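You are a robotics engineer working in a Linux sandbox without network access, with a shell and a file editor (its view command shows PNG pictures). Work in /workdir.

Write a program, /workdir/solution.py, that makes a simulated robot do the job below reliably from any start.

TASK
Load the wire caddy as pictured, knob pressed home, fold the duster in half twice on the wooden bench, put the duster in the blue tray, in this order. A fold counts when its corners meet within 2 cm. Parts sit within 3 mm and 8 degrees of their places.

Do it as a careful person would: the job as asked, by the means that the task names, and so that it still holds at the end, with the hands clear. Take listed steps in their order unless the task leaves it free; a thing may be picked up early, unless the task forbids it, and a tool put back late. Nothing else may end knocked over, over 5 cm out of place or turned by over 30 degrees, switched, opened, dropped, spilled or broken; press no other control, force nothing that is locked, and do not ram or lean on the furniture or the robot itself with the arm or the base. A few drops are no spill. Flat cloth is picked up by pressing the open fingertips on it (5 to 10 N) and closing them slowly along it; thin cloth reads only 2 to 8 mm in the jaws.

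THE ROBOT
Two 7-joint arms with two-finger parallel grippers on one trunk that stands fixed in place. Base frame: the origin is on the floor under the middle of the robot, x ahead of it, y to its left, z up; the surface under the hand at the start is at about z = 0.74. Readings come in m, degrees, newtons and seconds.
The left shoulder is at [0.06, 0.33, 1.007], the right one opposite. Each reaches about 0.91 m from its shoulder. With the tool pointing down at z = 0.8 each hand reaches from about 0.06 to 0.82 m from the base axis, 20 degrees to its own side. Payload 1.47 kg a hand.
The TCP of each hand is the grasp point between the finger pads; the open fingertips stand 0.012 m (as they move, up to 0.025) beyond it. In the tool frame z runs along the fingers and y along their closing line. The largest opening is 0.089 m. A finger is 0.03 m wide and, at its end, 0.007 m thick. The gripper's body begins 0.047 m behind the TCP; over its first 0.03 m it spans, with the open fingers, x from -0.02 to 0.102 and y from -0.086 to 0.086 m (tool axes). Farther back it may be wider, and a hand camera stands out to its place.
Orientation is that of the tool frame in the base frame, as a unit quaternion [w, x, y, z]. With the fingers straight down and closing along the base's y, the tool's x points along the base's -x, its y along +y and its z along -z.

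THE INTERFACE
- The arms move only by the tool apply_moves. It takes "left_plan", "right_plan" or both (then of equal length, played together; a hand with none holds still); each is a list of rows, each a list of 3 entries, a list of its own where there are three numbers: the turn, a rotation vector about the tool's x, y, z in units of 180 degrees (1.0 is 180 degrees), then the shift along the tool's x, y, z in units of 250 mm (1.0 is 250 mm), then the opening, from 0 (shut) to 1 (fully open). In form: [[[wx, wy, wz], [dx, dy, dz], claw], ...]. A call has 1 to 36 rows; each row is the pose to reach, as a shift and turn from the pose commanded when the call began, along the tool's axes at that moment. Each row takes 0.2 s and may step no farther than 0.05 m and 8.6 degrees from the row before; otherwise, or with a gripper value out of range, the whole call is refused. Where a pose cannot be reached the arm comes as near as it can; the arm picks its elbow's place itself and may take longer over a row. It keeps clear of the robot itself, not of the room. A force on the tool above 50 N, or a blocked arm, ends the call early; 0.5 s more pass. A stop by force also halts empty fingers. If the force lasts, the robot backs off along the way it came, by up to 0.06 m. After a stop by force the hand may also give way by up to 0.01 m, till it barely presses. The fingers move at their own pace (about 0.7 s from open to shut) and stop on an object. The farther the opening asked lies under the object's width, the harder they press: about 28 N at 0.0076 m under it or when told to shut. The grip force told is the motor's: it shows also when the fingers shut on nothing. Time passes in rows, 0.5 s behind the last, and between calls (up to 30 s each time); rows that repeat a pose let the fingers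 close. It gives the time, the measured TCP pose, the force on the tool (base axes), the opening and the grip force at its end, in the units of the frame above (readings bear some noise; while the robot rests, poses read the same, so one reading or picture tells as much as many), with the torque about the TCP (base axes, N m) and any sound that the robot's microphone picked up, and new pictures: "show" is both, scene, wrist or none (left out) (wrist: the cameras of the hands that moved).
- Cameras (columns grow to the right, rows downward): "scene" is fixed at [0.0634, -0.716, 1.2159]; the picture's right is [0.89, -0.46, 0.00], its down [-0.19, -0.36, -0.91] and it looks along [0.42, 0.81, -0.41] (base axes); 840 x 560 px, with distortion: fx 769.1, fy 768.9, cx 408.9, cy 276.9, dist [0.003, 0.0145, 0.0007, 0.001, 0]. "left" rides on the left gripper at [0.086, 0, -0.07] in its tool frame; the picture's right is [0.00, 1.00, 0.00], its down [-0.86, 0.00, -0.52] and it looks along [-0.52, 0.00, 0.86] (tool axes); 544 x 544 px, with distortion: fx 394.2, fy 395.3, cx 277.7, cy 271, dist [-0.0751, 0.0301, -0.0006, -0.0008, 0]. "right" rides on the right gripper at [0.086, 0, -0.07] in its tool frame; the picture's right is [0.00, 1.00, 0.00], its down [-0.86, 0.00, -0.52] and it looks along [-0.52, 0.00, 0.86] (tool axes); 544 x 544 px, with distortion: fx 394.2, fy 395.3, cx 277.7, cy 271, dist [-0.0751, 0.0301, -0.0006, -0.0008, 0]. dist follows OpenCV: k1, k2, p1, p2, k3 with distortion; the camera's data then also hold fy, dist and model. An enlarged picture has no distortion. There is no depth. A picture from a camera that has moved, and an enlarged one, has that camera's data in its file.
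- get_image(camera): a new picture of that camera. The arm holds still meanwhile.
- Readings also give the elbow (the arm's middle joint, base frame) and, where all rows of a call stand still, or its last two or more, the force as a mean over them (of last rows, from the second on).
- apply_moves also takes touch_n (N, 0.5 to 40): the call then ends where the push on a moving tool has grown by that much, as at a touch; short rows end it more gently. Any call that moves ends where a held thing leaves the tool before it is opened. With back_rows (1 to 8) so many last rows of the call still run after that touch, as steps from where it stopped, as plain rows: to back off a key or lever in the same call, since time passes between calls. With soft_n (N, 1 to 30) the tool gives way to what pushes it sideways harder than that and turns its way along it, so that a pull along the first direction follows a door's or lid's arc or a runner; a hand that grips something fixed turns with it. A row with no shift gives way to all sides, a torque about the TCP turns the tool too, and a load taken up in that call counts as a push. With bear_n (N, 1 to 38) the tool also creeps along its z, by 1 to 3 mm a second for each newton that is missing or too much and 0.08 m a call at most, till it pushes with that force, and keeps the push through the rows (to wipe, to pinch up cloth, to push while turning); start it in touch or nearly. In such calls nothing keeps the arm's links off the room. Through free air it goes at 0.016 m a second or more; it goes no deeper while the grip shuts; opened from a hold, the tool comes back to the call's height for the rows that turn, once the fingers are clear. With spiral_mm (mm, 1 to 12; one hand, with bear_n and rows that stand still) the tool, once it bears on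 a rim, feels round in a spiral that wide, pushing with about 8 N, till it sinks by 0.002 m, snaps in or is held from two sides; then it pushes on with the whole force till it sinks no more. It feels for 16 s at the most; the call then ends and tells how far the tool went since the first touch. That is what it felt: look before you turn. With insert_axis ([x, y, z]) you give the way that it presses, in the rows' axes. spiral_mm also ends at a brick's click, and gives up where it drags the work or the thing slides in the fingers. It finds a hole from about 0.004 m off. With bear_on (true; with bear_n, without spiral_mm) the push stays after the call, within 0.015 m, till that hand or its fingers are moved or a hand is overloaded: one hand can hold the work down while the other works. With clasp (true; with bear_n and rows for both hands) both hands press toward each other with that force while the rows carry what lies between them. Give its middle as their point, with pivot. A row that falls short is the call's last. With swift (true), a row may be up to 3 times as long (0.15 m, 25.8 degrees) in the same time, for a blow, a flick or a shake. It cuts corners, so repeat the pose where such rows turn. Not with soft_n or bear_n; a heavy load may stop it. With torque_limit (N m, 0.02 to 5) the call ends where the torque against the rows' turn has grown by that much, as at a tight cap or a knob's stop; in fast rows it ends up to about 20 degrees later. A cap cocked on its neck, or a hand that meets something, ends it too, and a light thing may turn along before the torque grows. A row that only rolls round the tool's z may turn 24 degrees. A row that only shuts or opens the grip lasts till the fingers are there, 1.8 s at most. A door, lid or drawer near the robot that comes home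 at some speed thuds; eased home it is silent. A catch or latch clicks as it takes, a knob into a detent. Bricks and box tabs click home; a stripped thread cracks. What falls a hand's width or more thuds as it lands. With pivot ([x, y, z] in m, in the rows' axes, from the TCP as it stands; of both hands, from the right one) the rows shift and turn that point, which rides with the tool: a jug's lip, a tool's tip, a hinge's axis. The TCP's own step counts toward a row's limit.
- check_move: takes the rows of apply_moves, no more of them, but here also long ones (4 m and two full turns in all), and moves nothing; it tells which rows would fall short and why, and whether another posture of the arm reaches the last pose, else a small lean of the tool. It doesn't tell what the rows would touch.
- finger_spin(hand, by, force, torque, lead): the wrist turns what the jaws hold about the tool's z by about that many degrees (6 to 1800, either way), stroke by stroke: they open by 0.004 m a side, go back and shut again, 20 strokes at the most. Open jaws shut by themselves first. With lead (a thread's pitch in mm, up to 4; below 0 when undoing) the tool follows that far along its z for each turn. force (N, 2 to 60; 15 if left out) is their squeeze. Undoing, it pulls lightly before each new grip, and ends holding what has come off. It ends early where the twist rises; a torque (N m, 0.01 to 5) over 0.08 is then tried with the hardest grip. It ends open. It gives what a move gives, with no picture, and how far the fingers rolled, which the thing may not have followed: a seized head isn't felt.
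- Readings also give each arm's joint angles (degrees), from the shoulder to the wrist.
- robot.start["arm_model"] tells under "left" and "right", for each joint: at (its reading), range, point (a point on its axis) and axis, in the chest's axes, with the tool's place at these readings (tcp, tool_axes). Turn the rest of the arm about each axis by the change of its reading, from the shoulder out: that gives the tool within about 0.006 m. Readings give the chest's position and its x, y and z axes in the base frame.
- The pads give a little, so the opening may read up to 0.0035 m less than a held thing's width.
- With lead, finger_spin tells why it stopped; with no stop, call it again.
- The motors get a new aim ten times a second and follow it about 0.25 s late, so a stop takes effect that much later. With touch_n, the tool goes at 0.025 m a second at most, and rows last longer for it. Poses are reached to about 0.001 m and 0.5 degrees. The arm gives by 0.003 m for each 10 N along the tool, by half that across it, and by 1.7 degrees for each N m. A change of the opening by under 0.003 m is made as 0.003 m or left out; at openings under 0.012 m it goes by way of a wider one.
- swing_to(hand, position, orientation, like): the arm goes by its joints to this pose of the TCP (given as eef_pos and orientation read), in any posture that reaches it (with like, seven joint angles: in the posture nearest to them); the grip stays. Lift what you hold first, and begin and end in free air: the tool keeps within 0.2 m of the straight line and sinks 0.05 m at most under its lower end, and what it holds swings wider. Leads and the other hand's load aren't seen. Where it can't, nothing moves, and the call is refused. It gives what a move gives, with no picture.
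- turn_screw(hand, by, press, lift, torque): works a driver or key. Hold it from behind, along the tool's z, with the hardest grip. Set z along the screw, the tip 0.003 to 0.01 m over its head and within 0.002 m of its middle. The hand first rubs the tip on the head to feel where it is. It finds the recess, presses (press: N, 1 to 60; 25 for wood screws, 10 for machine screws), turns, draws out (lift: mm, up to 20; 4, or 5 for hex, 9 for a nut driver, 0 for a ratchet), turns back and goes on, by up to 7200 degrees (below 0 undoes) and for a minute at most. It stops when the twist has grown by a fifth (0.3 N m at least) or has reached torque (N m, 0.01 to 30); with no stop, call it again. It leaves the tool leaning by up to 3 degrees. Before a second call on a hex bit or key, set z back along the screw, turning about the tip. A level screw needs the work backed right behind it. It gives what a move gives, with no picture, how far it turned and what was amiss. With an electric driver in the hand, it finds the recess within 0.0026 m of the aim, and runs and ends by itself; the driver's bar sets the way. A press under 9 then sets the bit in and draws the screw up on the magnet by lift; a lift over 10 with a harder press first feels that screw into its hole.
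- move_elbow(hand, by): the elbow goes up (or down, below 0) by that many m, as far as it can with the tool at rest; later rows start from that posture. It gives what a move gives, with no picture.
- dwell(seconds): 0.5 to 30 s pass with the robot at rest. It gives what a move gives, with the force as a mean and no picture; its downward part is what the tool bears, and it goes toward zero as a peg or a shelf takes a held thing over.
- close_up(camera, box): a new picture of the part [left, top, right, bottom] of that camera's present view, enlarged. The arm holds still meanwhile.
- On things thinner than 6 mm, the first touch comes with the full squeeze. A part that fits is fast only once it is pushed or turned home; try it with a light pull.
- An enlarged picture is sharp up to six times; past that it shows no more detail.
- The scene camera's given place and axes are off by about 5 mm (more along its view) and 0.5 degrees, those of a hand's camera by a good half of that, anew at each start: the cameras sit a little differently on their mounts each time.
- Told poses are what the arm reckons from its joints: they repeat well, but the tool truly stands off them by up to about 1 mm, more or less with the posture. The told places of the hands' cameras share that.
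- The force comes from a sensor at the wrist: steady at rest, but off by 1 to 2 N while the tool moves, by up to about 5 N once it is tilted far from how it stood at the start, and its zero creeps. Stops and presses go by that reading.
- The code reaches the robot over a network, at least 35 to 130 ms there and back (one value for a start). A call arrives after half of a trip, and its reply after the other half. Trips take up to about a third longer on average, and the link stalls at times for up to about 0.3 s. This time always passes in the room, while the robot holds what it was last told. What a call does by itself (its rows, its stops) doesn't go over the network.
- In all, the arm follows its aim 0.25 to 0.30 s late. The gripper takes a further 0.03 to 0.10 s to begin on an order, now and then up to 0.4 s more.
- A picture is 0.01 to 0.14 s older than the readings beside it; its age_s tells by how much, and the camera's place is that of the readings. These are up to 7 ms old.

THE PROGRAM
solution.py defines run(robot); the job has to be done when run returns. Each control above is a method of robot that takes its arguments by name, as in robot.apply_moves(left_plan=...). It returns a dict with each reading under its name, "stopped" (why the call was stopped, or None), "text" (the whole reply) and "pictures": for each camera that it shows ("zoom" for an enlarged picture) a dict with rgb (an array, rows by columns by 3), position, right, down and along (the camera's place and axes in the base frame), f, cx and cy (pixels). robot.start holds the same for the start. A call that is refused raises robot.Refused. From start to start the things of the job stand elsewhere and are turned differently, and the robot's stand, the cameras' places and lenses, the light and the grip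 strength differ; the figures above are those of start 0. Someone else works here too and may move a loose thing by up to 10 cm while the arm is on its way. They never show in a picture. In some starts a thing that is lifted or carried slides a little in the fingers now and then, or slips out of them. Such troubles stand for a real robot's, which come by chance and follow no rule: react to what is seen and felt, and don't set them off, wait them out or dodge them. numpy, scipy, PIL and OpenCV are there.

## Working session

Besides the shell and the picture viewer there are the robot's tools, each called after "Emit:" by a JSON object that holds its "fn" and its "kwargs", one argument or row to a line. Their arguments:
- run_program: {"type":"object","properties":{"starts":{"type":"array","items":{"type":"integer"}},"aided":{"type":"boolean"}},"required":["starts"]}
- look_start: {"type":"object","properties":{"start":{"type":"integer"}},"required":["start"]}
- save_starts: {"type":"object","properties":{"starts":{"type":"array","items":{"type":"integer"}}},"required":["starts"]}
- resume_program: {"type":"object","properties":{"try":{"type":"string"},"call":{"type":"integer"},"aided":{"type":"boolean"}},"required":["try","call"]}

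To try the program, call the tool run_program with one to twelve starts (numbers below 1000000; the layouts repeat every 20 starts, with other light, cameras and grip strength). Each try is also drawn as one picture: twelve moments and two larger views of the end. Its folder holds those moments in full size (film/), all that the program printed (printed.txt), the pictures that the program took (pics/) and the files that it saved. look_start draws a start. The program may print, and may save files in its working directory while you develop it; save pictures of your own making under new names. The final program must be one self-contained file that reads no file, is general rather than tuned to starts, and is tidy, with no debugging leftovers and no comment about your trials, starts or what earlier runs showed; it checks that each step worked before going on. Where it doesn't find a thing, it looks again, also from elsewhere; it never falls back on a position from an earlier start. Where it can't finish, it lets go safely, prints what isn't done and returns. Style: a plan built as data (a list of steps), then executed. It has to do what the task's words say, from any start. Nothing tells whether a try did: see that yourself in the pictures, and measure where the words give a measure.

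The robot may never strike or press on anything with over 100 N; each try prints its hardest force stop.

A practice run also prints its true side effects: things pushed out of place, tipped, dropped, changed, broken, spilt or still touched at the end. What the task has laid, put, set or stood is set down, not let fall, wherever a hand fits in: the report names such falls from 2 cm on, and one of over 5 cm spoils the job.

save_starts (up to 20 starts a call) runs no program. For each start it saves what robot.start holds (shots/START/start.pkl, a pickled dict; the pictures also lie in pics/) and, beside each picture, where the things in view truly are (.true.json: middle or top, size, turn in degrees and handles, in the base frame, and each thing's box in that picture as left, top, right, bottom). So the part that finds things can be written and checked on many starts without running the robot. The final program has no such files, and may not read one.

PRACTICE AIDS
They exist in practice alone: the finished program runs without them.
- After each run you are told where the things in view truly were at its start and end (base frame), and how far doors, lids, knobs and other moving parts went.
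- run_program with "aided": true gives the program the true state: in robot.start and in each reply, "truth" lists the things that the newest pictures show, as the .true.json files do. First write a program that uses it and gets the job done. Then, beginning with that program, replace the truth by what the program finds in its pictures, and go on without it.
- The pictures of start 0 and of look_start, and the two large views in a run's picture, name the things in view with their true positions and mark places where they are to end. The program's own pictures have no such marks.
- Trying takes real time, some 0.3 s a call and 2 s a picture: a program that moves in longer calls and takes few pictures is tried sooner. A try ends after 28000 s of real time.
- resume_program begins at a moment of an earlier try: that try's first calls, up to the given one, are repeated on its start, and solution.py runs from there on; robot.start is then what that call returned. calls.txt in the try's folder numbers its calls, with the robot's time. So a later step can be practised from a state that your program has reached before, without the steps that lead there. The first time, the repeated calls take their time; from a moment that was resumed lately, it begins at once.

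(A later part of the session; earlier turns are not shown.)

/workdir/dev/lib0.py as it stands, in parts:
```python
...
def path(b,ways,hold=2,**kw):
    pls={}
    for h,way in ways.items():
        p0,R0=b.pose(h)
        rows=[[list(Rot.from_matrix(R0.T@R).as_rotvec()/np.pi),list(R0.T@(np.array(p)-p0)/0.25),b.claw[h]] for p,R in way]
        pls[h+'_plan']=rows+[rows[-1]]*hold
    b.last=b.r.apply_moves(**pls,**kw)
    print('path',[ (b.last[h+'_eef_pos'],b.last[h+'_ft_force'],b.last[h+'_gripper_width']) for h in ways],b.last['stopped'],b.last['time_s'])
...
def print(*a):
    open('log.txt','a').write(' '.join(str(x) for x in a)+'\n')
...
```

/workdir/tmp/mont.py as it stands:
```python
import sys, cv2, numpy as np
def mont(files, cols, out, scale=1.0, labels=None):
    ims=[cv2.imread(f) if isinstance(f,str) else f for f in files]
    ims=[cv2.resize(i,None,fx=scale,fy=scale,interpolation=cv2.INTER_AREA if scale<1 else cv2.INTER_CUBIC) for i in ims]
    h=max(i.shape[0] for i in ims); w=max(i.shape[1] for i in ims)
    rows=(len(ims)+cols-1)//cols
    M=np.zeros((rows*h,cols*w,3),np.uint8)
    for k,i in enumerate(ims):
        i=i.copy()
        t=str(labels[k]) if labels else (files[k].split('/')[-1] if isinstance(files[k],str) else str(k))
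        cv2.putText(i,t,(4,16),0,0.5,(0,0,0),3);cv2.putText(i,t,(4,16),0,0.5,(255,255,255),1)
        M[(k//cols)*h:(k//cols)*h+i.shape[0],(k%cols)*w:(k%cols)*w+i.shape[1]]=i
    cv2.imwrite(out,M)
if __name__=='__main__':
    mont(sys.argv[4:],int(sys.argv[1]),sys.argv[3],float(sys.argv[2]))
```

View /workdir/tmp/a.png

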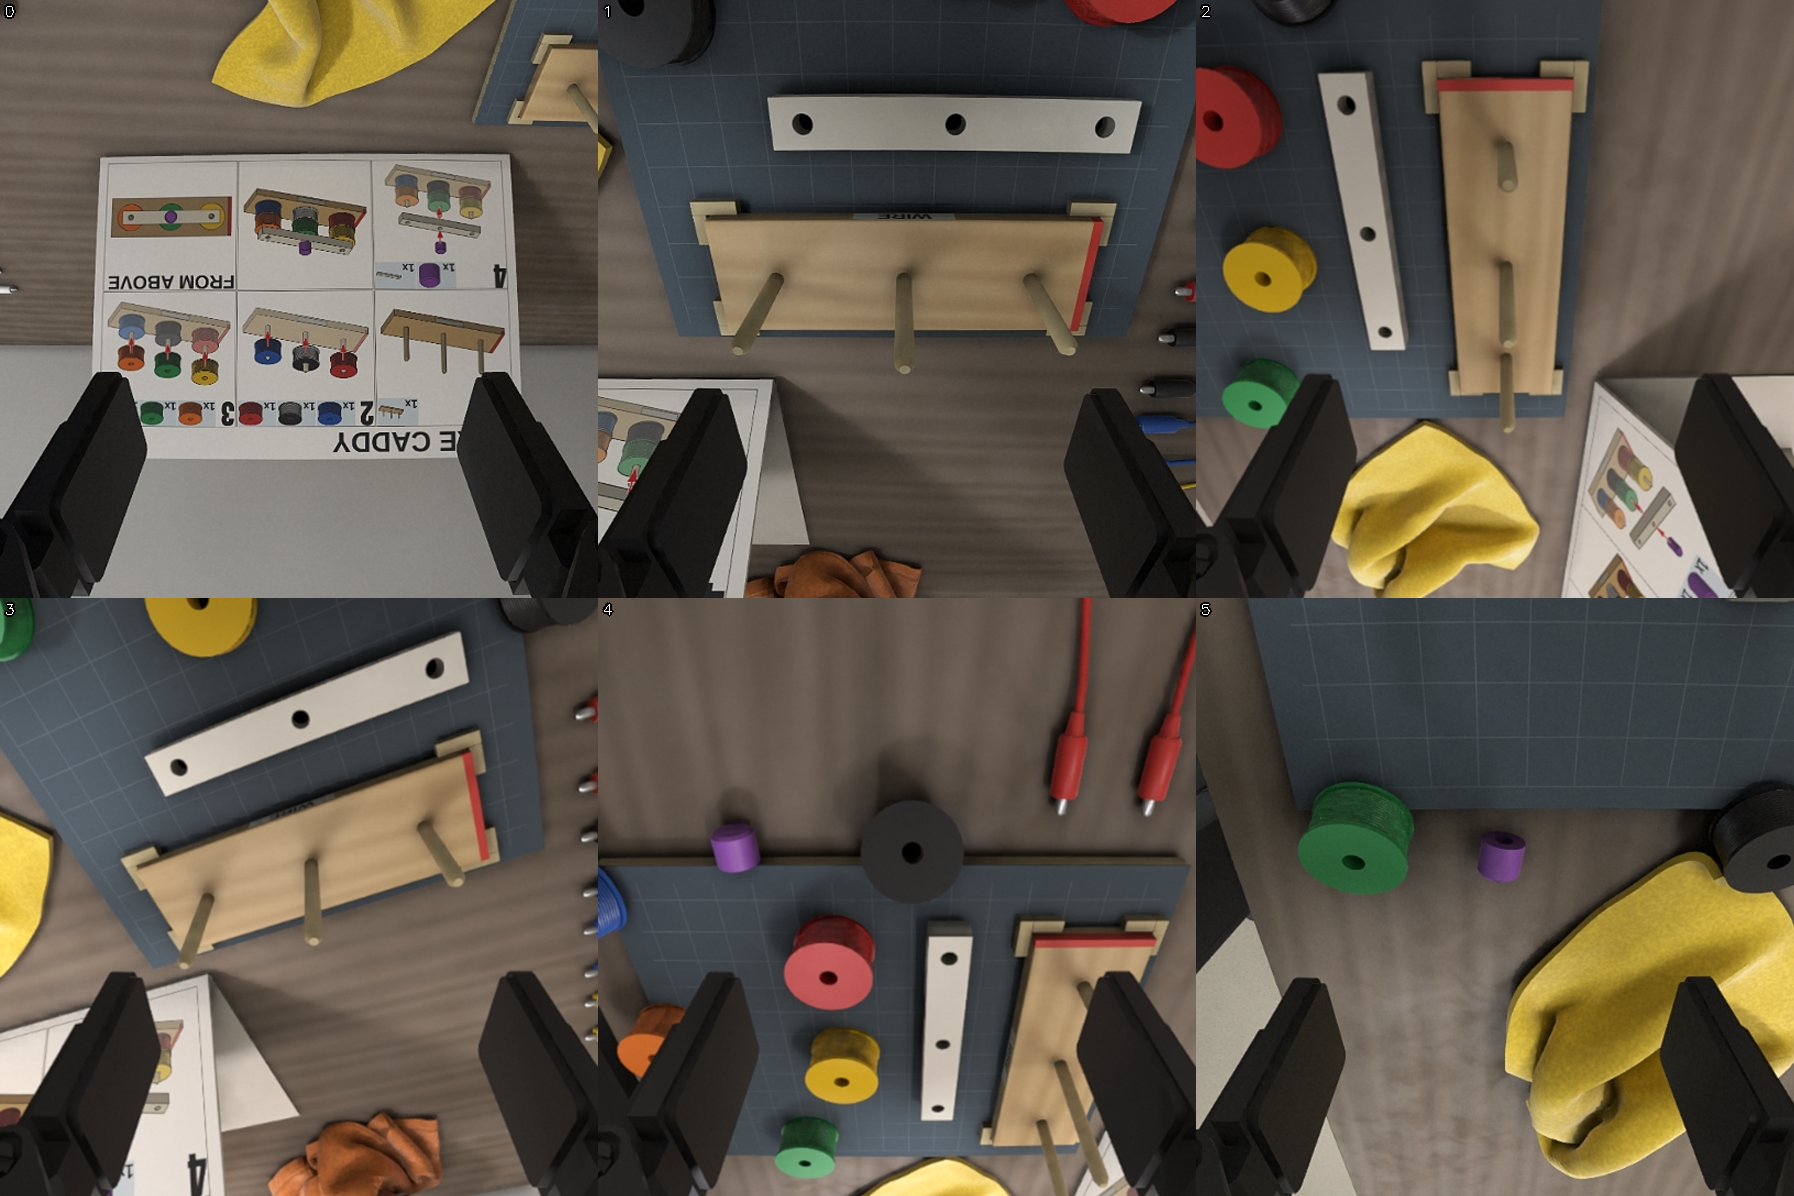

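```bash
cd /workdir && python3 - <<'EOF'
import pickle,json,glob,numpy as np
for s in range(20):
    st=pickle.load(open(f'shots/{s}/start.pkl','rb'))
    T=[]
    for f in glob.glob(f'shots/{s}/pics/*.true.json'):
        j=json.load(open(f)); j=j if isinstance(j,list) else j.get('things',j)
        for t in j:
            t={k:v for k,v in t.items() if k!='box'}
            if t not in T: T.append(t)
    g=lambda n:[t for t in T if t['name']==n]
    b=np.array(g('wire caddy board')[0]['centre']) if g('wire caddy board') else np.zeros(3)
    rel=lambda t:tuple(int(round(v)) for v in (np.array(t['centre'])-b)[:2]*1000)
    print(s,'L',np.round(st['left_eef_pos'],2),'R',np.round(st['right_eef_pos'],2),'B',b[:2],'knob',[(rel(t),t['tilt'],int(t['yaw'])) for t in g('knob')],'bar',[(rel(t),t['tilt'],int(t['yaw'])) for t in g('top bar')],'tilted',[(rel(t),t['tilt']) for t in g('wire reel') if t['tilt'] or t['centre'][2]<0.76])
p=pickle.load(open('runs/002_start0/knob.pkl','rb')); print({k:v for k,v in p.items() if k not in('rgb','truth','last')},p['last']['left_orientation'],p['last']['left_eef_pos'])
print([k for k in st])
EOF
```

```text
0 L [0.41 0.42 1.1 ] R [0.46 0.08 1.04] B [0.44  0.445] knob [((-85, -48), 0, -98)] bar [((29, 22), 0, -90)] tilted [((-159, 72), 25)]
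1 L [0.45 0.48 1.03] R [ 0.46 -0.02  1.04] B [0.44  0.345] knob [((-75, 144), 90, 2)] bar [((29, 22), 0, -90)] tilted [((9, 146), 23)]
2 L [0.4  0.53 1.1 ] R [0.46 0.07 1.03] B [0.54  0.445] knob [((24, -84), 0, -54)] bar [((29, 22), 0, -90)] tilted [((-157, -140), 25)]
3 L [0.38 0.51 1.02] R [ 0.46 -0.01  1.07] B [0.54  0.395] knob [((-159, 38), 90, -89)] bar [((29, 22), 0, -90)] tilted [((-161, 120), 23), ((-159, -23), 26)]
4 L [0.39 0.35 1.08] R [0.46 0.01 1.08] B [0.49  0.345] knob [((-120, -155), 90, -174)] bar [((38, 93), 0, 96)] tilted []
5 L [0.48 0.34 1.  ] R [ 0.39 -0.05  1.09] B [0.54  0.295] knob [((-6, -144), 0, -110)] bar [((29, 22), 0, -90)] tilted [((-136, 145), 25)]
6 L [0.19 0.71 1.05] R [0.45 0.09 1.  ] B [0.44  0.445] knob [((82, -129), 0, 46)] bar [((29, 22), 0, -90)] tilted [((-97, 143), 26)]
7 L [0.36 0.4  1.1 ] R [ 0.54 -0.02  1.03] B [0.59  0.445] knob [((-61, -158), 90, 170)] bar [((29, 22), 0, -90)] tilted [((57, -147), 22), ((-161, 137), 24), ((-122, -146), 23)]
8 L [0.4  0.52 1.08] R [0.46 0.01 1.09] B [0.49  0.445] knob [((9, -145), 90, 0)] bar [((29, 22), 0, -90)] tilted []
9 L [0.38 0.26 1.07] R [ 0.51 -0.09  1.03] B [0.49  0.295] knob [((15, 127), 0, 176)] bar [((29, 22), 0, -90)] tilted [((-160, 2), 24)]
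10 L [0.42 0.49 1.07] R [0.46 0.03 1.05] B [0.44  0.395] knob [((-33, -52), 0, -69)] bar [((29, 22), 0, -90)] tilted [((-30, -144), 24), ((-161, 82), 24)]
11 L [0.45 0.42 1.1 ] R [ 0.54 -0.04  1.04] B [0.54  0.295] knob [((-88, -30), 0, -135)] bar [((38, 66), 0, 99)] tilted [((-158, 12), 26)]
12 L [0.37 0.48 1.1 ] R [ 0.46 -0.01  0.99] B [0.54  0.395] knob [((-175, -125), 90, 87)] bar [((29, 22), 0, -90)] tilted []
13 L [0.46 0.45 1.  ] R [0.46 0.01 1.09] B [0.49  0.395] knob [((-19, -66), 0, 116)] bar [((29, 22), 0, -90)] tilted []
14 L [0.45 0.35 1.03] R [ 0.46 -0.06  1.03] B [0.49  0.345] knob [((-18, 160), 90, 12)] bar [((29, 22), 0, -90)] tilted []
15 L [0.37 0.28 1.1 ] R [ 0.46 -0.03  1.04] B [0.44  0.295] knob [((-88, -92), 0, 69)] bar [((30, 74), 0, 81)] tilted [((-161, -118), 23), ((-73, -147), 22)]
16 L [0.37 0.28 1.1 ] R [0.46 0.01 1.01] B [0.44  0.295] knob [((29, -108), 0, -90)] bar [((29, 22), 0, -90)] tilted []
17 L [0.43 0.5  1.07] R [0.39 0.06 1.05] B [0.49  0.395] knob [((-80, -18), 0, -175)] bar [((29, 22), 0, -90)] tilted []
18 L [0.37 0.52 1.09] R [0.39 0.06 1.09] B [0.49  0.395] knob [((18, -89), 0, -46)] bar [((29, 22), 0, -90)] tilted []
19 L [0.36 0.49 1.09] R [0.46 0.08 1.03] B [0.54  0.445] knob [((-27, 158), 90, -1)] bar [((29, 22), 0, -90)] tilted []
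{'position': array([0.2552, 0.3989, 0.933 ]), 'right': array([ 0.007 ,  1.    , -0.0032]), 'down': array([ 0.8659, -0.0045,  0.5002]), 'along': array([ 0.5002, -0.0063, -0.8659]), 'f': 394.2, 'cx': 277.7, 'cy': 271.0, 'fy': 395.3, 'dist': array([-0.0751,  0.0301, -0.0006, -0.0008,  0.    ]), 'model': 'radial', 'age_s': 0.035} [-0.01, 0.003, 1.0, -0.002] [0.3398, 0.3973, 0.8605]
['stopped', 'text', 'time_s', 'left_eef_pos', 'left_orientation', 'left_ft_force', 'left_torque', 'left_gripper_width', 'left_grip_force', 'left_joint angles', 'left_elbow', 'right_eef_pos', 'right_orientation', 'right_ft_force', 'right_torque', 'right_gripper_width', 'right_grip_force', 'right_joint angles', 'right_elbow', 'chest position', 'chest axes', 'pictures', 'arm_model']
```

```bash
mkdir -p /workdir/dev/src && cd /workdir/dev && cat > src/10_geometry.py <<'EOF'
"""Loads the wire caddy, folds the duster in half twice and lays it in the blue tray.

Everything is found with the two hand cameras. Lengths are in metres, angles in degrees.
"""
from collections import namedtuple

import cv2
import numpy as np
from scipy import ndimage
from scipy.spatial.transform import Rotation

BENCH_Z = 0.740
BOARD_Z = 0.751
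BOARD_HALF = np.array([0.150, 0.135])
CADDY_HALF = np.array([0.098, 0.032])
CADDY_DECK = 0.012
POST_PITCH = 0.066
POST_RADIUS = 0.00375
POST_TOPS = {1: 0.078, 0: 0.085, -1: 0.078}
REEL_RADIUS, REEL_HEIGHT = 0.022, 0.024
KNOB_RADIUS, KNOB_HEIGHT = 0.010, 0.017
BAR_HALF = np.array([0.080, 0.011, 0.007])

SHOULDERS = {"left": np.array([0.06, 0.33]), "right": np.array([0.06, -0.33])}
FULL_WIDTH = 0.0888
FINGER_HALF = 0.014
CAMERA_AT = np.array([0.0864, 0.0, -0.0704])
CAMERA_AXES = np.array([[0, 1, 0], [-0.85594, 0, -0.51707], [-0.51707, 0, 0.85594]]).T
DOWN = np.diag([-1.0, 1.0, -1.0])
X, Y, Z = np.eye(3)


class Setback(Exception):
    """One attempt at a step did not work; the step may be tried again."""


# ---------------------------------------------------------------- geometry

class Pose:
    """A frame: its origin and its axes (as columns)."""

    def __init__(self, at, axes=np.eye(3)):
        self.at = np.array(at, float)
        self.axes = np.array(axes, float)

    def out(self, points):
        return np.asarray(points) @ self.axes.T + self.at

    def into(self, points):
        return (np.asarray(points) - self.at) @ self.axes

    def __mul__(self, inner):
        return Pose(self.out(inner.at), self.axes @ inner.axes)

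    def inverse(self):
        return Pose(self.into(np.zeros(3)), self.axes.T)

    def moved(self, shift):
        return Pose(self.at + shift, self.axes)

    def at_height(self, z):
        return Pose([self.at[0], self.at[1], z], self.axes)

    @property
    def tilt(self):
        return np.degrees(np.arccos(np.clip(self.axes[2, 2], -1, 1)))


def turn(vector):
    """The rotation matrix of a rotation vector in degrees."""
    return Rotation.from_rotvec(np.radians(vector)).as_matrix()


def turn_vector(matrix):
    return np.degrees(Rotation.from_matrix(matrix).as_rotvec())


def unit(vector):
    return vector / (np.linalg.norm(vector, axis=-1, keepdims=True) + 1e-12)


def length(vector):
    return np.linalg.norm(vector, axis=-1)


def wrap(angle):
    return (angle + 180) % 360 - 180


def heading(vector):
    return np.degrees(np.arctan2(vector[1], vector[0]))


def toward(angle):
    return np.array([np.cos(np.radians(angle)), np.sin(np.radians(angle)), 0.0])


def point(xy, z):
    return np.array([xy[0], xy[1], z])


def lean_of(axis):
    """The shortest rotation vector that takes the vertical into this axis."""
    if length(axis[:2]) < 1e-9:
        return X * (0 if axis[2] > 0 else 180)
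    return unit(np.cross(Z, axis)) * np.degrees(np.arccos(np.clip(axis[2], -1, 1)))


def tool_axes(yaw, lean=np.zeros(3)):
    """Fingers down, the camera on the side opposite to the heading yaw, then leaned."""
    return turn(lean) @ turn(Z * yaw) @ DOWN


def yaw_and_lean(axes):
    lean = lean_of(-axes[:, 2])
    return heading(-(turn(-lean) @ axes)[:, 0]), lean


def tip_reach(width):
    """How far the fingertips stand beyond the TCP at this opening."""
    return np.interp(width, [0, 0.008, 0.022, 0.0448, 0.0668, 0.0888],
                     [0.0242, 0.025, 0.025, 0.0237, 0.0194, 0.0122])


def box_corners(low, high):
    return np.array([[x, y, z] for x in (low[0], high[0]) for y in (low[1], high[1]) for z in (low[2], high[2])])


def box_distance(points, low, high):
    """Distance of points from a box, below zero inside it."""
    beyond = np.maximum(np.subtract(low, points), np.subtract(points, high))
    return length(np.maximum(beyond, 0)) + np.minimum(beyond.max(-1), 0)


def finger_boxes(width):
    """The fingers and their links, as boxes in the tool frame."""
    gap, tip = width / 2, tip_reach(width)
    boxes = []
    for y0, y1, half, z0, z1 in ((gap, gap + 0.011, FINGER_HALF, tip - 0.040, tip),
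                                 (gap - 0.003, gap + 0.024, 0.017, tip - 0.075, tip - 0.038)):
        boxes += [((-half, y0, z0), (half, y1, z1)), ((-half, -y1, z0), (half, -y0, z1))]
    return boxes


EOF
cat > src/20_view.py <<'EOF'
# ---------------------------------------------------------------- pictures

BENCH_CHROMA = np.array([0.28, 0.0])


def chroma_of(rgb):
    """Warmth and greenness of each pixel; shade changes neither."""
    r, g, b = np.moveaxis(np.log(rgb + 2.0), -1, 0)
    return np.stack([r - b, g - (r + b) / 2], -1)


def white_balance(rgb):
    """Channel gains that give the bench, the commonest brownish thing in view, its usual colour."""
    pixels = cv2.blur(rgb.astype(np.float32), (5, 5))[::4, ::4].reshape(-1, 3)
    pixels = pixels[(pixels[:, 1] > 50) & (pixels[:, 1] < 150)]
    chroma, centre = chroma_of(pixels), BENCH_CHROMA
    near = np.ones(len(pixels), bool)
    for radius in (0.25, 0.2, 0.12, 0.08, 0.06):
        closer = length(chroma - centre) < radius
        if closer.sum() > 50:
            near, centre = closer, np.median(chroma[closer], 0)
    warm, green = BENCH_CHROMA - centre
    gain = np.exp([warm / 2, green, -warm / 2])
    return (gain * 88 / np.median(pixels[near, 1] * gain[1])).astype(np.float32)


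def sample(image, uv):
    flat = np.asarray(uv, np.float32).reshape(-1, uv.shape[-2], 2)
    values = cv2.remap(image, flat[..., 0], flat[..., 1], cv2.INTER_LINEAR, borderValue=0)
    return values.reshape(uv.shape[:-1] + image.shape[2:])


class View:
    """A hand camera's picture, with the camera's place and the fingers masked out."""

    def __init__(self, picture, tool, mount, width, gain):
        self.tool, self.camera = tool, tool * mount
        self.focal = np.array([picture["f"], picture["fy"]])
        self.centre = np.array([picture["cx"], picture["cy"]])
        self.distortion = np.array(picture["dist"], float)
        self.rgb = cv2.GaussianBlur(picture["rgb"].astype(np.float32) * gain, (0, 0), 0.7)
        smooth = cv2.GaussianBlur(self.rgb, (0, 0), 1.0)
        self.hue, self.saturation, self.value = cv2.split(cv2.cvtColor(smooth, cv2.COLOR_RGB2HSV))
        self.warmth, self.greenness = np.moveaxis(chroma_of(smooth), -1, 0)
        relative = np.log(smooth + 15)
        across, down = (cv2.Sobel(relative, cv2.CV_32F, *order) / 8 for order in ((1, 0), (0, 1)))
        self.grain = np.dstack([(across ** 2 - down ** 2).sum(2), (2 * across * down).sum(2)])
        self.free = np.zeros(self.hue.shape, np.float32)
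        self.free[4:-4, 4:-4] = 1
        if width is not None:
            for low, high in finger_boxes(width):
                self.hide(tool.out(box_corners(np.subtract(low, 0.0008), np.add(high, 0.0008))))

    def hide(self, points):
        cv2.fillConvexPoly(self.free, cv2.convexHull(np.int32(self.project(points))), 0)

    def project(self, points):
        local = self.camera.into(points)
        xy = np.clip(local[..., :2] / np.maximum(local[..., 2:], 1e-3), -1.5, 1.5)
        x, y, r = xy[..., 0], xy[..., 1], (xy ** 2).sum(-1)
        k1, k2, p1, p2, k3 = self.distortion
        radial = 1 + r * (k1 + r * (k2 + r * k3))
        return self.centre + self.focal * np.stack([x * radial + 2 * p1 * x * y + p2 * (r + 2 * x * x),
                                                    y * radial + 2 * p2 * x * y + p1 * (r + 2 * y * y)], -1)

    def on_plane(self, uv, z):
        """Where the rays through these pixels meet the level plane at height z."""
        flat = ((np.asarray(uv, float) - self.centre) / self.focal).reshape(-1, 1, 2)
        xy = cv2.undistortPoints(flat, np.eye(3), self.distortion).reshape(np.shape(uv))
        rays = np.concatenate([xy, np.ones_like(xy[..., :1])], -1) @ self.camera.axes.T
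        return self.camera.at + rays * (z - self.camera.at[2]) / np.minimum(rays[..., 2:], -1e-3)

    def sees(self, points):
        return sample(self.free, self.project(np.atleast_2d(points))) > 0.5

    def coloured(self, hue, spread, saturation, value=25):
        return ((abs(wrap(self.hue - hue)) < spread) & (self.saturation > saturation) & (self.value > value))


class Map:
    """A square piece of a level plane as one view shows it; rows run along x, columns along y."""

    def __init__(self, view, middle, half, z, cell):
        self.cell, self.z = cell, z
        self.origin = np.array(middle[:2]) - half
        steps = np.arange(0, 2 * half, cell)
        self.points = np.stack(np.broadcast_arrays(self.origin[0] + steps[:, None], self.origin[1] + steps, z), -1)
        self.uv = view.project(self.points)
        self.seen = sample(view.free, self.uv) > 0.5

    def of(self, image):
        return sample(image.astype(np.float32), self.uv) * self.seen

    def disc(self, radius):
        size = 2 * int(round(radius / self.cell)) + 1
        return cv2.getStructuringElement(cv2.MORPH_ELLIPSE, (size, size))

    def patches(self, mask, thinnest=0.0, gaps=0.0):
        """The outlines of the mask's connected patches, as xy points, the largest first."""
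        mask = cv2.morphologyEx(np.uint8(mask), cv2.MORPH_CLOSE, self.disc(gaps / 2))
        mask = cv2.morphologyEx(mask, cv2.MORPH_OPEN, self.disc(thinnest / 2))
        found = cv2.findContours(mask, cv2.RETR_EXTERNAL, cv2.CHAIN_APPROX_NONE)[0]
        return [self.origin + outline[:, 0, ::-1] * self.cell
                for outline in sorted(found, key=cv2.contourArea, reverse=True) if len(outline) > 8]


def area_of(outline):
    return cv2.contourArea(np.float32(outline))


def rectangle_of(outline):
    """Middle, heading of the long side, and (long, short) size of the smallest rectangle round xy points."""
    middle, size, angle = cv2.minAreaRect(np.float32(outline * 1000))
    return np.array(middle) / 1000, angle + 90 * (size[1] > size[0]), np.array(sorted(size)[::-1]) / 1000


# ---------------------------------------------------------------- fitting known shapes to edges
# A shape is a function of the eye's place in the shape's own frame. It gives the edges that
# show from there, as an array of (point, direction) pairs.

def line_edge(start, end, count):
    start, end = np.array(start, float), np.array(end, float)
    return np.stack([np.linspace(start, end, count), np.tile(unit(end - start), (count, 1))], 1)


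def ring_edge(centre, radius, count):
    angles = np.arange(count) * 2 * np.pi / count
    spokes = np.stack([np.cos(angles), np.sin(angles), 0 * angles], 1)
    return np.stack([centre + radius * spokes, np.cross(Z, spokes)], 1)


def rim_edge(z, radius, count, eye, whole):
    """A drum's rim: all of it, or the arc on the eye's side."""
    ring = ring_edge(Z * z, radius, count)
    return ring if whole else ring[ring[:, 0, :2] @ eye[:2] > radius ** 2]


def flank_edges(centre, radius, low, high, count, eye):
    side = unit(np.cross(Z, eye - centre)) * radius
    return [line_edge(centre + side + Z * high, centre + side + Z * low, count),
            line_edge(centre - side + Z * low, centre - side + Z * high, count)]


def face_edges(half, z, counts, margin):
    (x, y), (nx, ny) = half[:2], counts
    return [line_edge((s * (margin - x), -s * y, z), (s * (x - margin), -s * y, z), nx) for s in (1, -1)] + \
           [line_edge((s * x, s * (margin - y), z), (s * x, s * (y - margin), z), ny) for s in (1, -1)]


def reel_shape(eye):
    edges = []
    for z in (REEL_HEIGHT / 2, -REEL_HEIGHT / 2):
        facing = eye[2] / z > 1
        edges.append(rim_edge(z, REEL_RADIUS, 48 if facing else 36, eye, facing))
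        if facing:
            edges.append(ring_edge(Z * z, 0.0045, 14)[::-1] * [[1], [-1]])
    return np.concatenate(edges)


def knob_shape(eye):
    half, bevel = KNOB_HEIGHT / 2, 0.0015
    return np.concatenate([rim_edge(half - bevel / 2, KNOB_RADIUS - bevel / 3, 28, eye, eye[2] > half),
                           rim_edge(-half, KNOB_RADIUS, 28, eye, eye[2] < -half)]
                          + flank_edges(np.zeros(3), KNOB_RADIUS, 0.002 - half, half - 0.003, 6, eye))


def bar_shape(eye):
    holes = [ring_edge(point((k * POST_PITCH, 0), BAR_HALF[2]), 0.00425, 14)[::-1] * [[1], [-1]] for k in (-1, 0, 1)]
    return np.concatenate(face_edges(BAR_HALF, BAR_HALF[2], (24, 6), 0.003) + holes)


def caddy_shape(eye):
    edges = face_edges(CADDY_HALF, CADDY_DECK, (24, 10), 0.006)
    for post, top in POST_TOPS.items():
        edges += flank_edges(X * post * POST_PITCH, POST_RADIUS, CADDY_DECK + 0.015, top - 0.006, 10, eye)
    return np.concatenate(edges)


def board_shape(eye):
    return np.concatenate(face_edges(BOARD_HALF, 0, (30, 30), 0.01))


def finger_shape(eye):
    """The open fingers' outline, about the camera's nominal place."""
    y = FULL_WIDTH / 2
    edges = np.concatenate([line_edge((0.011, y, 0.01012), (-0.010, y, 0.01012), 12),
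                            line_edge((-0.01396, y, 0.007), (-0.01396, y, -0.028), 18),
                            line_edge((0.01339, y + 0.0065, 0.01245), (0.01339, y + 0.0035, 0.01245), 3),
                            line_edge((0.01339, y + 0.0092, 0.0005), (0.01339, y + 0.0092, 0.0105), 6),
                            line_edge((0.01339, y + 0.01019, -0.019), (0.01339, y + 0.01019, -0.006), 7)])
    return np.concatenate([edges, edges * [[1, -1, 1], [-1, 1, -1]]]) - [CAMERA_AT, np.zeros(3)]


def edges_in(view, shape, pose):
    """A shape's edge points that the view shows: own coordinates, pixels and normals."""
    edges = shape(pose.into(view.camera.at))
    uv = view.project(pose.out(edges[:, 0]))
    along = unit(view.project(pose.out(edges[:, 0] + 1e-4 * edges[:, 1])) - uv)
    seen = sample(view.free, uv) > 0.5
    return edges[seen, 0], uv[seen], along[seen, ::-1] * [-1, 1], seen.mean()


def edge_match(view, uv, normals):
    """From 0 to 1: how well the picture's edges run through these pixels, square to the normals."""
    doubled = np.stack([normals[:, 0] ** 2 - normals[:, 1] ** 2, 2 * normals[:, 0] * normals[:, 1]], -1)
    grain = sample(view.grain, uv)
    strength = np.sqrt(length(grain))
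    aligned = np.maximum((unit(grain) * doubled).sum(-1), 0) ** 4
    return (aligned * strength / (strength + 0.025)).mean(-1)


def rate(view, shape, pose):
    _, uv, normals, share = edges_in(view, shape, pose)
    return edge_match(view, uv, normals) * min(1.0, share / 0.7) if len(uv) > 10 else 0.0


def slide_onto_edges(view, shape, pose, reach):
    """The pose shifted level by up to reach to where the edges match best, with its rating."""
    _, uv, normals, share = edges_in(view, shape, pose)
    if len(uv) <= 10:
        return 0.0, pose
    pixels = reach * view.focal[0] / length(pose.at - view.camera.at)
    steps = np.arange(-pixels, pixels + 1, 1.5)
    shifts = np.stack(np.meshgrid(steps, steps), -1).reshape(-1, 1, 2)
    match = edge_match(view, uv + shifts, normals)
    best = view.on_plane(view.project(pose.at) + shifts[match.argmax(), 0], pose.at[2])
    return match.max() * min(1.0, share / 0.7), Pose(best, pose.axes)


def edge_offsets(view, uv, normals, reach):
    """How far along each normal the strongest edge lies, and how much it can be trusted."""
    steps = np.arange(-reach, reach + 0.01, 0.25)
    line = uv[:, None] + normals[:, None] * steps[:, None]
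    ahead, behind = (sample(view.rgb, line + side * normals[:, None]) for side in (0.75, -0.75))
    slope = length(ahead - behind) * (sample(view.free, line) > 0.9)
    peak = (slope * (1 - 0.4 * (steps / reach) ** 2)).argmax(1)
    top = slope[np.arange(len(uv)), peak]
    weight = np.maximum(slope - 0.6 * top[:, None], 0) * (abs(steps - steps[peak, None]) < 1.6)
    return (weight * steps).sum(1) / (weight.sum(1) + 1e-9), top ** 2 / (top ** 2 + 25)


def fit_shape(views, shape, pose, shift_sigma, turn_sigma, frame=np.eye(3), reaches=(5, 4, 3, 2.5, 2.5)):
    """The pose that lays the shape on the views' edges, held to the given one by sigmas along the frame's axes."""
    sigma = np.r_[shift_sigma, turn_sigma, 0.4]

    def changed(state):
        change = state * sigma
        return Pose(pose.at + frame @ change[:3], turn(frame @ change[3:6]) @ pose.axes)

    state = np.zeros(7)
    for reach in reaches:
        now, slopes, offsets, trusts = changed(state), [], [], []
        for view in views:
            own, uv, normals, _ = edges_in(view, shape, now)
            if len(uv) < 5:
                continue
            offset, trust = edge_offsets(view, uv, normals, reach)
            columns = [((view.project(changed(state + 0.01 * step).out(own)) - uv) * normals).sum(1) / 0.01
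                       for step in np.eye(7)[:6]]
            slopes.append(np.stack(columns + [np.full(len(uv), sigma[6])], 1))
            offsets.append(offset - state[6] * sigma[6])
            trusts.append(trust)
        if not slopes:
            break
        slope, offset, trust = map(np.concatenate, (slopes, offsets, trusts))
        step = np.zeros(7)
        for scale in (reach / 2, reach / 4, 0.6):
            weighted = slope.T * trust / (1 + ((offset - slope @ step) / scale) ** 2) / 0.8 ** 2
            step = np.linalg.solve(weighted @ slope + np.eye(7), weighted @ offset - state)
        state = state + step
    return changed(state)


def find_mount(pictures):
    """The camera's true place on the gripper, from how it shows the open fingers."""
    nominal = Pose(CAMERA_AT, CAMERA_AXES)
    brightest = np.max([picture["rgb"].max(2) for picture in pictures], 0)
    view = View(dict(pictures[0], rgb=np.dstack([brightest] * 3)), Pose(np.zeros(3)), nominal, None, 1.0)
    shifts = np.stack(np.meshgrid(*[np.arange(-36, 37, 2.0)] * 2), -1).reshape(-1, 1, 2)
    best, seed = -1, None
    for depth in np.arange(-0.009, 0.0091, 0.0015):
        pose = Pose(CAMERA_AT + CAMERA_AXES[:, 2] * depth)
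        _, uv, normals, _ = edges_in(view, finger_shape, pose)
        outside, inside = (sample(view.value, uv + shifts + side * normals) for side in (2.5, -2.5))
        contrast = np.clip((outside - inside) / (inside + 10), 0, 0.6).mean(1)
        if contrast.max() > best:
            distance = nominal.into(pose.out(finger_shape(None)[:, 0]))[:, 2].mean()
            best = contrast.max()
            seed = pose.moved(CAMERA_AXES[:, :2] @ (shifts[contrast.argmax(), 0] * distance / view.focal))
    fingers = fit_shape([view], finger_shape, seed, [0.003] * 3, [0.15] * 3)
    return Pose(CAMERA_AT) * fingers.inverse() * nominal


EOF
cat > build.py <<'EOF'
import glob,sys
src=''.join(open(f).read() for f in sorted(glob.glob('/workdir/dev/src/*.py')))
open('/workdir/dev/sol.py','w').write(src.rstrip()+'\n')
EOF
cat > data.py <<'EOF'
import sys,pickle,glob,numpy as np,cv2
sys.path.insert(0,'/workdir/tmp'); sys.path.insert(0,'/workdir/dev')
exec(open('/workdir/dev/build.py').read())
from sol import *
from mont import mont
def tool_of(p,side='left'):
    ax=np.array([p['right'],p['down'],p['along']]).T
    return Pose(p['last'][side+'_eef_pos'],Rotation.from_matrix(ax@CAMERA_AXES.T).as_matrix())
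def load_run(d,names):
    ps=[pickle.load(open(f'{d}/{n}.pkl','rb')) for n in names]
    mount=find_mount(ps[:3]); gain=white_balance(ps[0]['rgb'])
    vs=[View(p,tool_of(p),mount,FULL_WIDTH,gain) for p in ps]
    for v,p in zip(vs,ps): v.truth=p['truth']
    return mount,gain,vs
def runs():
    for s in (1,6,7): yield s,load_run(f'/workdir/runs/005_start{s}',['survey','cad90','cad20','part0','part1','part2'])
    for s in (4,5,9,12): yield s,load_run(f'/workdir/runs/006_start{s}',[f'v{k}' for k in range(11)])
def show(v,items=(),scale=1):
    im=np.clip(v.rgb[:,:,::-1]*1.3,0,255).astype(np.uint8).copy()
    im=cv2.resize(im,None,fx=scale,fy=scale,interpolation=cv2.INTER_CUBIC)
    for sh,pose in items:
        for u in edges_in(v,sh,pose)[1]: cv2.circle(im,tuple(int(round(x)) for x in ((u+.5)*scale-.5)),1,(255,255,255),-1)
    return im
def crop(v,im,at,r,scale,out=240):
    u=((v.project(np.array(at))+.5)*scale); h=r*394/length(at-v.camera.at)*scale
    M=np.array([[out/2/h,0,out/2-u[0]*out/2/h],[0,out/2/h,out/2-u[1]*out/2/h]]); return cv2.warpAffine(im,M,(out,out),flags=cv2.INTER_AREA)
EOF
cat > t1.py <<'EOF'
from data import *
import time
BA=pickle.load(open('ba.pkl','rb')); ims=[]
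np.set_printoptions(precision=2,suppress=True,linewidth=150)
for s,(mount,gain,vs) in runs():
    print(s,(mount.at-CAMERA_AT)*1000,turn_vector(CAMERA_AXES.T@mount.axes),gain, BA.get((s,'eef')))
    v=vs[0]; row=[]
    for t in v.truth:
        if t['name'] in('wire reel','knob','top bar','wire caddy','duster','wire caddy board','blue tray'):
            c=np.array(t.get('centre',t.get('top')))+{'wire reel':[0.011,0,.012],'knob':[0,0,.008],'top bar':[0,.03,.007],'wire caddy':[0.02,0.03,-0.03],'wire caddy board':[.06,0,0]}.get(t['name'],[0,0,0])
            u=v.project(c[None]); row.append('%s %d/%.2f/%d/%.2f'%(t['name'][-5:],*[sample(x,u)[0] for x in(v.hue,v.saturation,v.value,v.warmth.copy())]))
    print('   ',' | '.join(row))
    im=show(v); im[v.free==0]//=2; im[(cv2.dilate(v.free,np.ones((3,3)))!=v.free)]=(0,0,255); ims.append(im)
mont(ims,4,'/workdir/tmp/a.png',0.85)
EOF
time python3 t1.py
```

```text
1 [-1.02 -3.9   0.16] [ 0.04 -0.    0.04] [0.97 0.97 0.96] None
     reel 2/0.69/180/1.15 |  reel 25/0.08/46/0.08 |  reel 221/0.64/134/-0.99 |  reel 43/0.75/210/1.34 |  reel 134/0.47/163/-0.19 |  reel 23/0.80/194/1.58 | p bar 34/0.13/202/0.14 | knob 284/0.49/157/-0.13 | uster 41/0.90/130/2.21 |  tray 0/0.00/0/0.00 | board 205/0.12/69/-0.13 | caddy 34/0.35/196/0.43
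6 [ 2.11 -2.13 -0.02] [0.03 0.04 0.31] [1.06 1.14 1.23] None
     reel 2/0.71/187/1.23 |  reel 347/0.05/66/0.04 |  reel 221/0.67/147/-1.07 |  reel 44/0.77/206/1.43 |  reel 133/0.57/114/-0.25 |  reel 23/0.78/221/1.50 | p bar 30/0.12/189/0.13 | knob 285/0.41/158/-0.10 | uster 41/0.92/116/2.36 |  tray 0/0.00/0/0.00 | board 209/0.11/60/-0.11 | caddy 33/0.37/176/0.45 |  tray 0/0.00/0/0.00
7 [ 1.   -0.51 -0.17] [0.08 0.14 0.17] [1.19 1.16 1.15] None
     reel 1/0.71/184/1.23 |  reel 28/0.11/56/0.11 |  reel 220/0.69/144/-1.13 |  reel 43/0.77/194/1.43 |  reel 133/0.57/124/-0.25 |  reel 22/0.77/222/1.44 | p bar 33/0.13/186/0.14 | knob 285/0.45/149/-0.11 | uster 41/0.91/109/2.23 |  tray 0/0.00/0/0.00 | board 204/0.14/62/-0.14 | caddy 34/0.37/207/0.46 |  tray 0/0.00/0/0.00
4 [-0.88 -2.1  -0.4 ] [-0.01 -0.03 -0.04] [1.4  1.36 1.27] [-1.51 -2.27  1.53  0.01  0.01  0.07]
     reel 2/0.72/176/1.23 |  reel 322/0.03/101/0.01 |  reel 220/0.67/134/-1.09 |  reel 43/0.76/258/1.41 |  reel 134/0.52/157/-0.23 |  reel 22/0.77/232/1.46 | p bar 35/0.14/203/0.15 | knob 284/0.43/211/-0.12 | uster 41/0.85/141/1.84 | board 204/0.14/71/-0.15 | caddy 33/0.38/233/0.47
5 [1.02 0.38 1.39] [-0.01  0.05 -0.11] [1.01 1.05 1.05] [ 1.27  0.33  1.65  0.18 -0.04  0.19]
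     reel 2/0.71/178/1.21 |  reel 341/0.03/86/0.02 |  reel 221/0.62/122/-0.94 |  reel 44/0.76/244/1.40 |  reel 133/0.48/146/-0.18 |  reel 22/0.79/191/1.51 | p bar 33/0.11/234/0.11 | knob 283/0.40/208/-0.12 | uster 41/0.92/123/2.34 |  tray 0/0.00/0/0.00 | board 209/0.15/88/-0.16 | caddy 33/0.36/217/0.45
9 [ 1.99 -0.42 -5.92] [0.08 0.07 0.  ] [0.88 0.89 0.9 ] [ 2.07 -0.05 -6.95 -0.24 -0.06 -0.12]
     reel 2/0.71/178/1.22 |  reel 17/0.03/58/0.03 |  reel 222/0.54/177/-0.77 |  reel 43/0.74/190/1.33 |  reel 133/0.45/151/-0.16 |  reel 21/0.78/156/1.47 | p bar 33/0.14/186/0.15 | knob 285/0.46/147/-0.12 | uster 41/0.89/111/2.10 |  tray 0/0.00/0/0.00 | board 204/0.12/61/-0.12 | caddy 33/0.35/178/0.43 |  tray 0/0.00/0/0.00
12 [ 0.51  0.5  -4.75] [-0.03  0.07 -0.02] [1.01 1.04 1.06] [ 0.45  0.21 -3.95  0.13 -0.18 -0.1 ]
     reel 2/0.70/170/1.18 |  reel 8/0.05/56/0.05 |  reel 221/0.68/169/-1.13 |  reel 43/0.76/201/1.38 |  reel 133/0.57/117/-0.25 |  reel 22/0.79/190/1.51 | p bar 33/0.13/201/0.14 | knob 284/0.49/150/-0.13 | uster 40/0.93/121/2.47 |  tray 0/0.00/0/0.00 | board 206/0.13/77/-0.13 | caddy 33/0.35/222/0.43 |  tray 0/0.00/0/0.00
real	0m7.283s
user	0m6.246s
sys	0m1.221s
```

View /workdir/tmp/a.png

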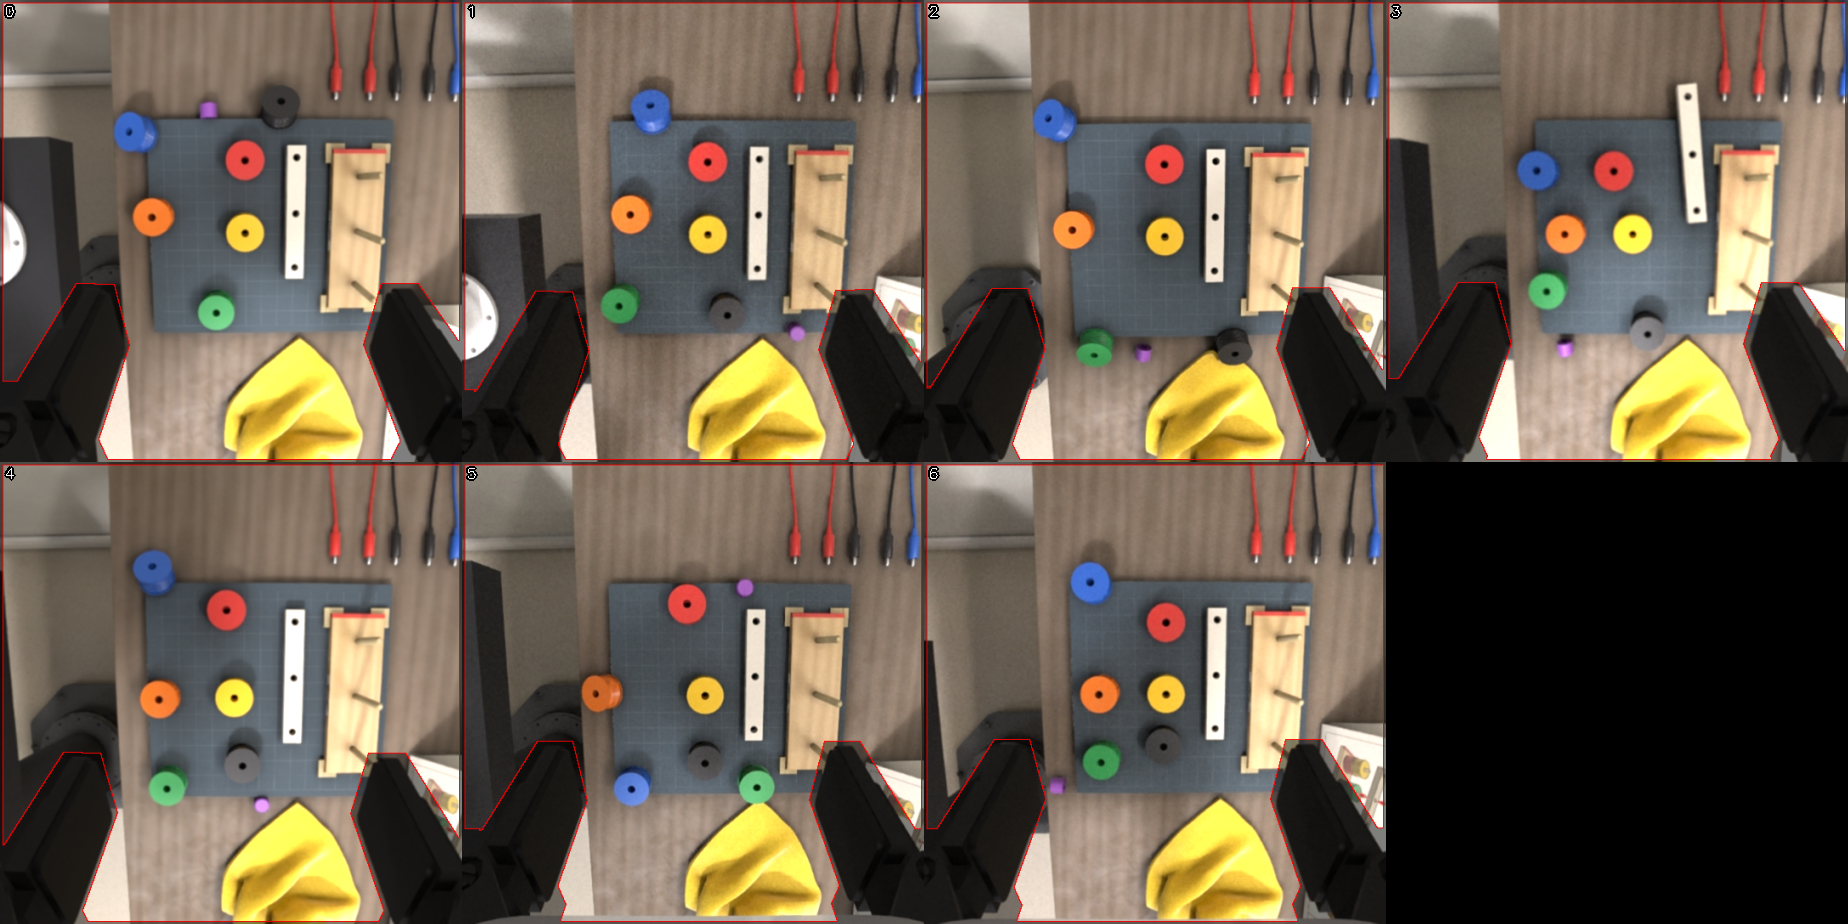

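```bash
cd /workdir/dev && cat > t2.py <<'EOF'
from data import *
np.set_printoptions(precision=2,suppress=True,linewidth=150)
ims=[]
for s in (1,7):
    mount,gain,vs=load_run(f'/workdir/runs/005_start{s}',['survey','cad90','cad20','part0','part1','part2'])
    g=lambda n:[t for t in vs[0].truth if t['name']==n]
    c=Pose(point(g('wire caddy')[0]['centre'],BOARD_Z),turn(Z*90)); b=Pose(g('top bar')[0]['centre'],turn(Z*90))
    for v in vs[1:3]:
        im=show(v,[(caddy_shape,c),(bar_shape,b)],3)
        for k,top in POST_TOPS.items():
            for u in v.project(c.out(ring_edge(np.array([k*POST_PITCH,0,top]),0.002,10)[:,0])): cv2.circle(im,tuple(int(round(x)) for x in ((u+.5)*3-.5)),1,(0,0,255),-1)
        if s==7: ims.append(crop(v,im,c.at+[-0.02,0,0.03],0.125,3,900))
mont(ims,2,'/workdir/tmp/a.png',1)
EOF
python3 t2.py
```

```text
(no output)
```

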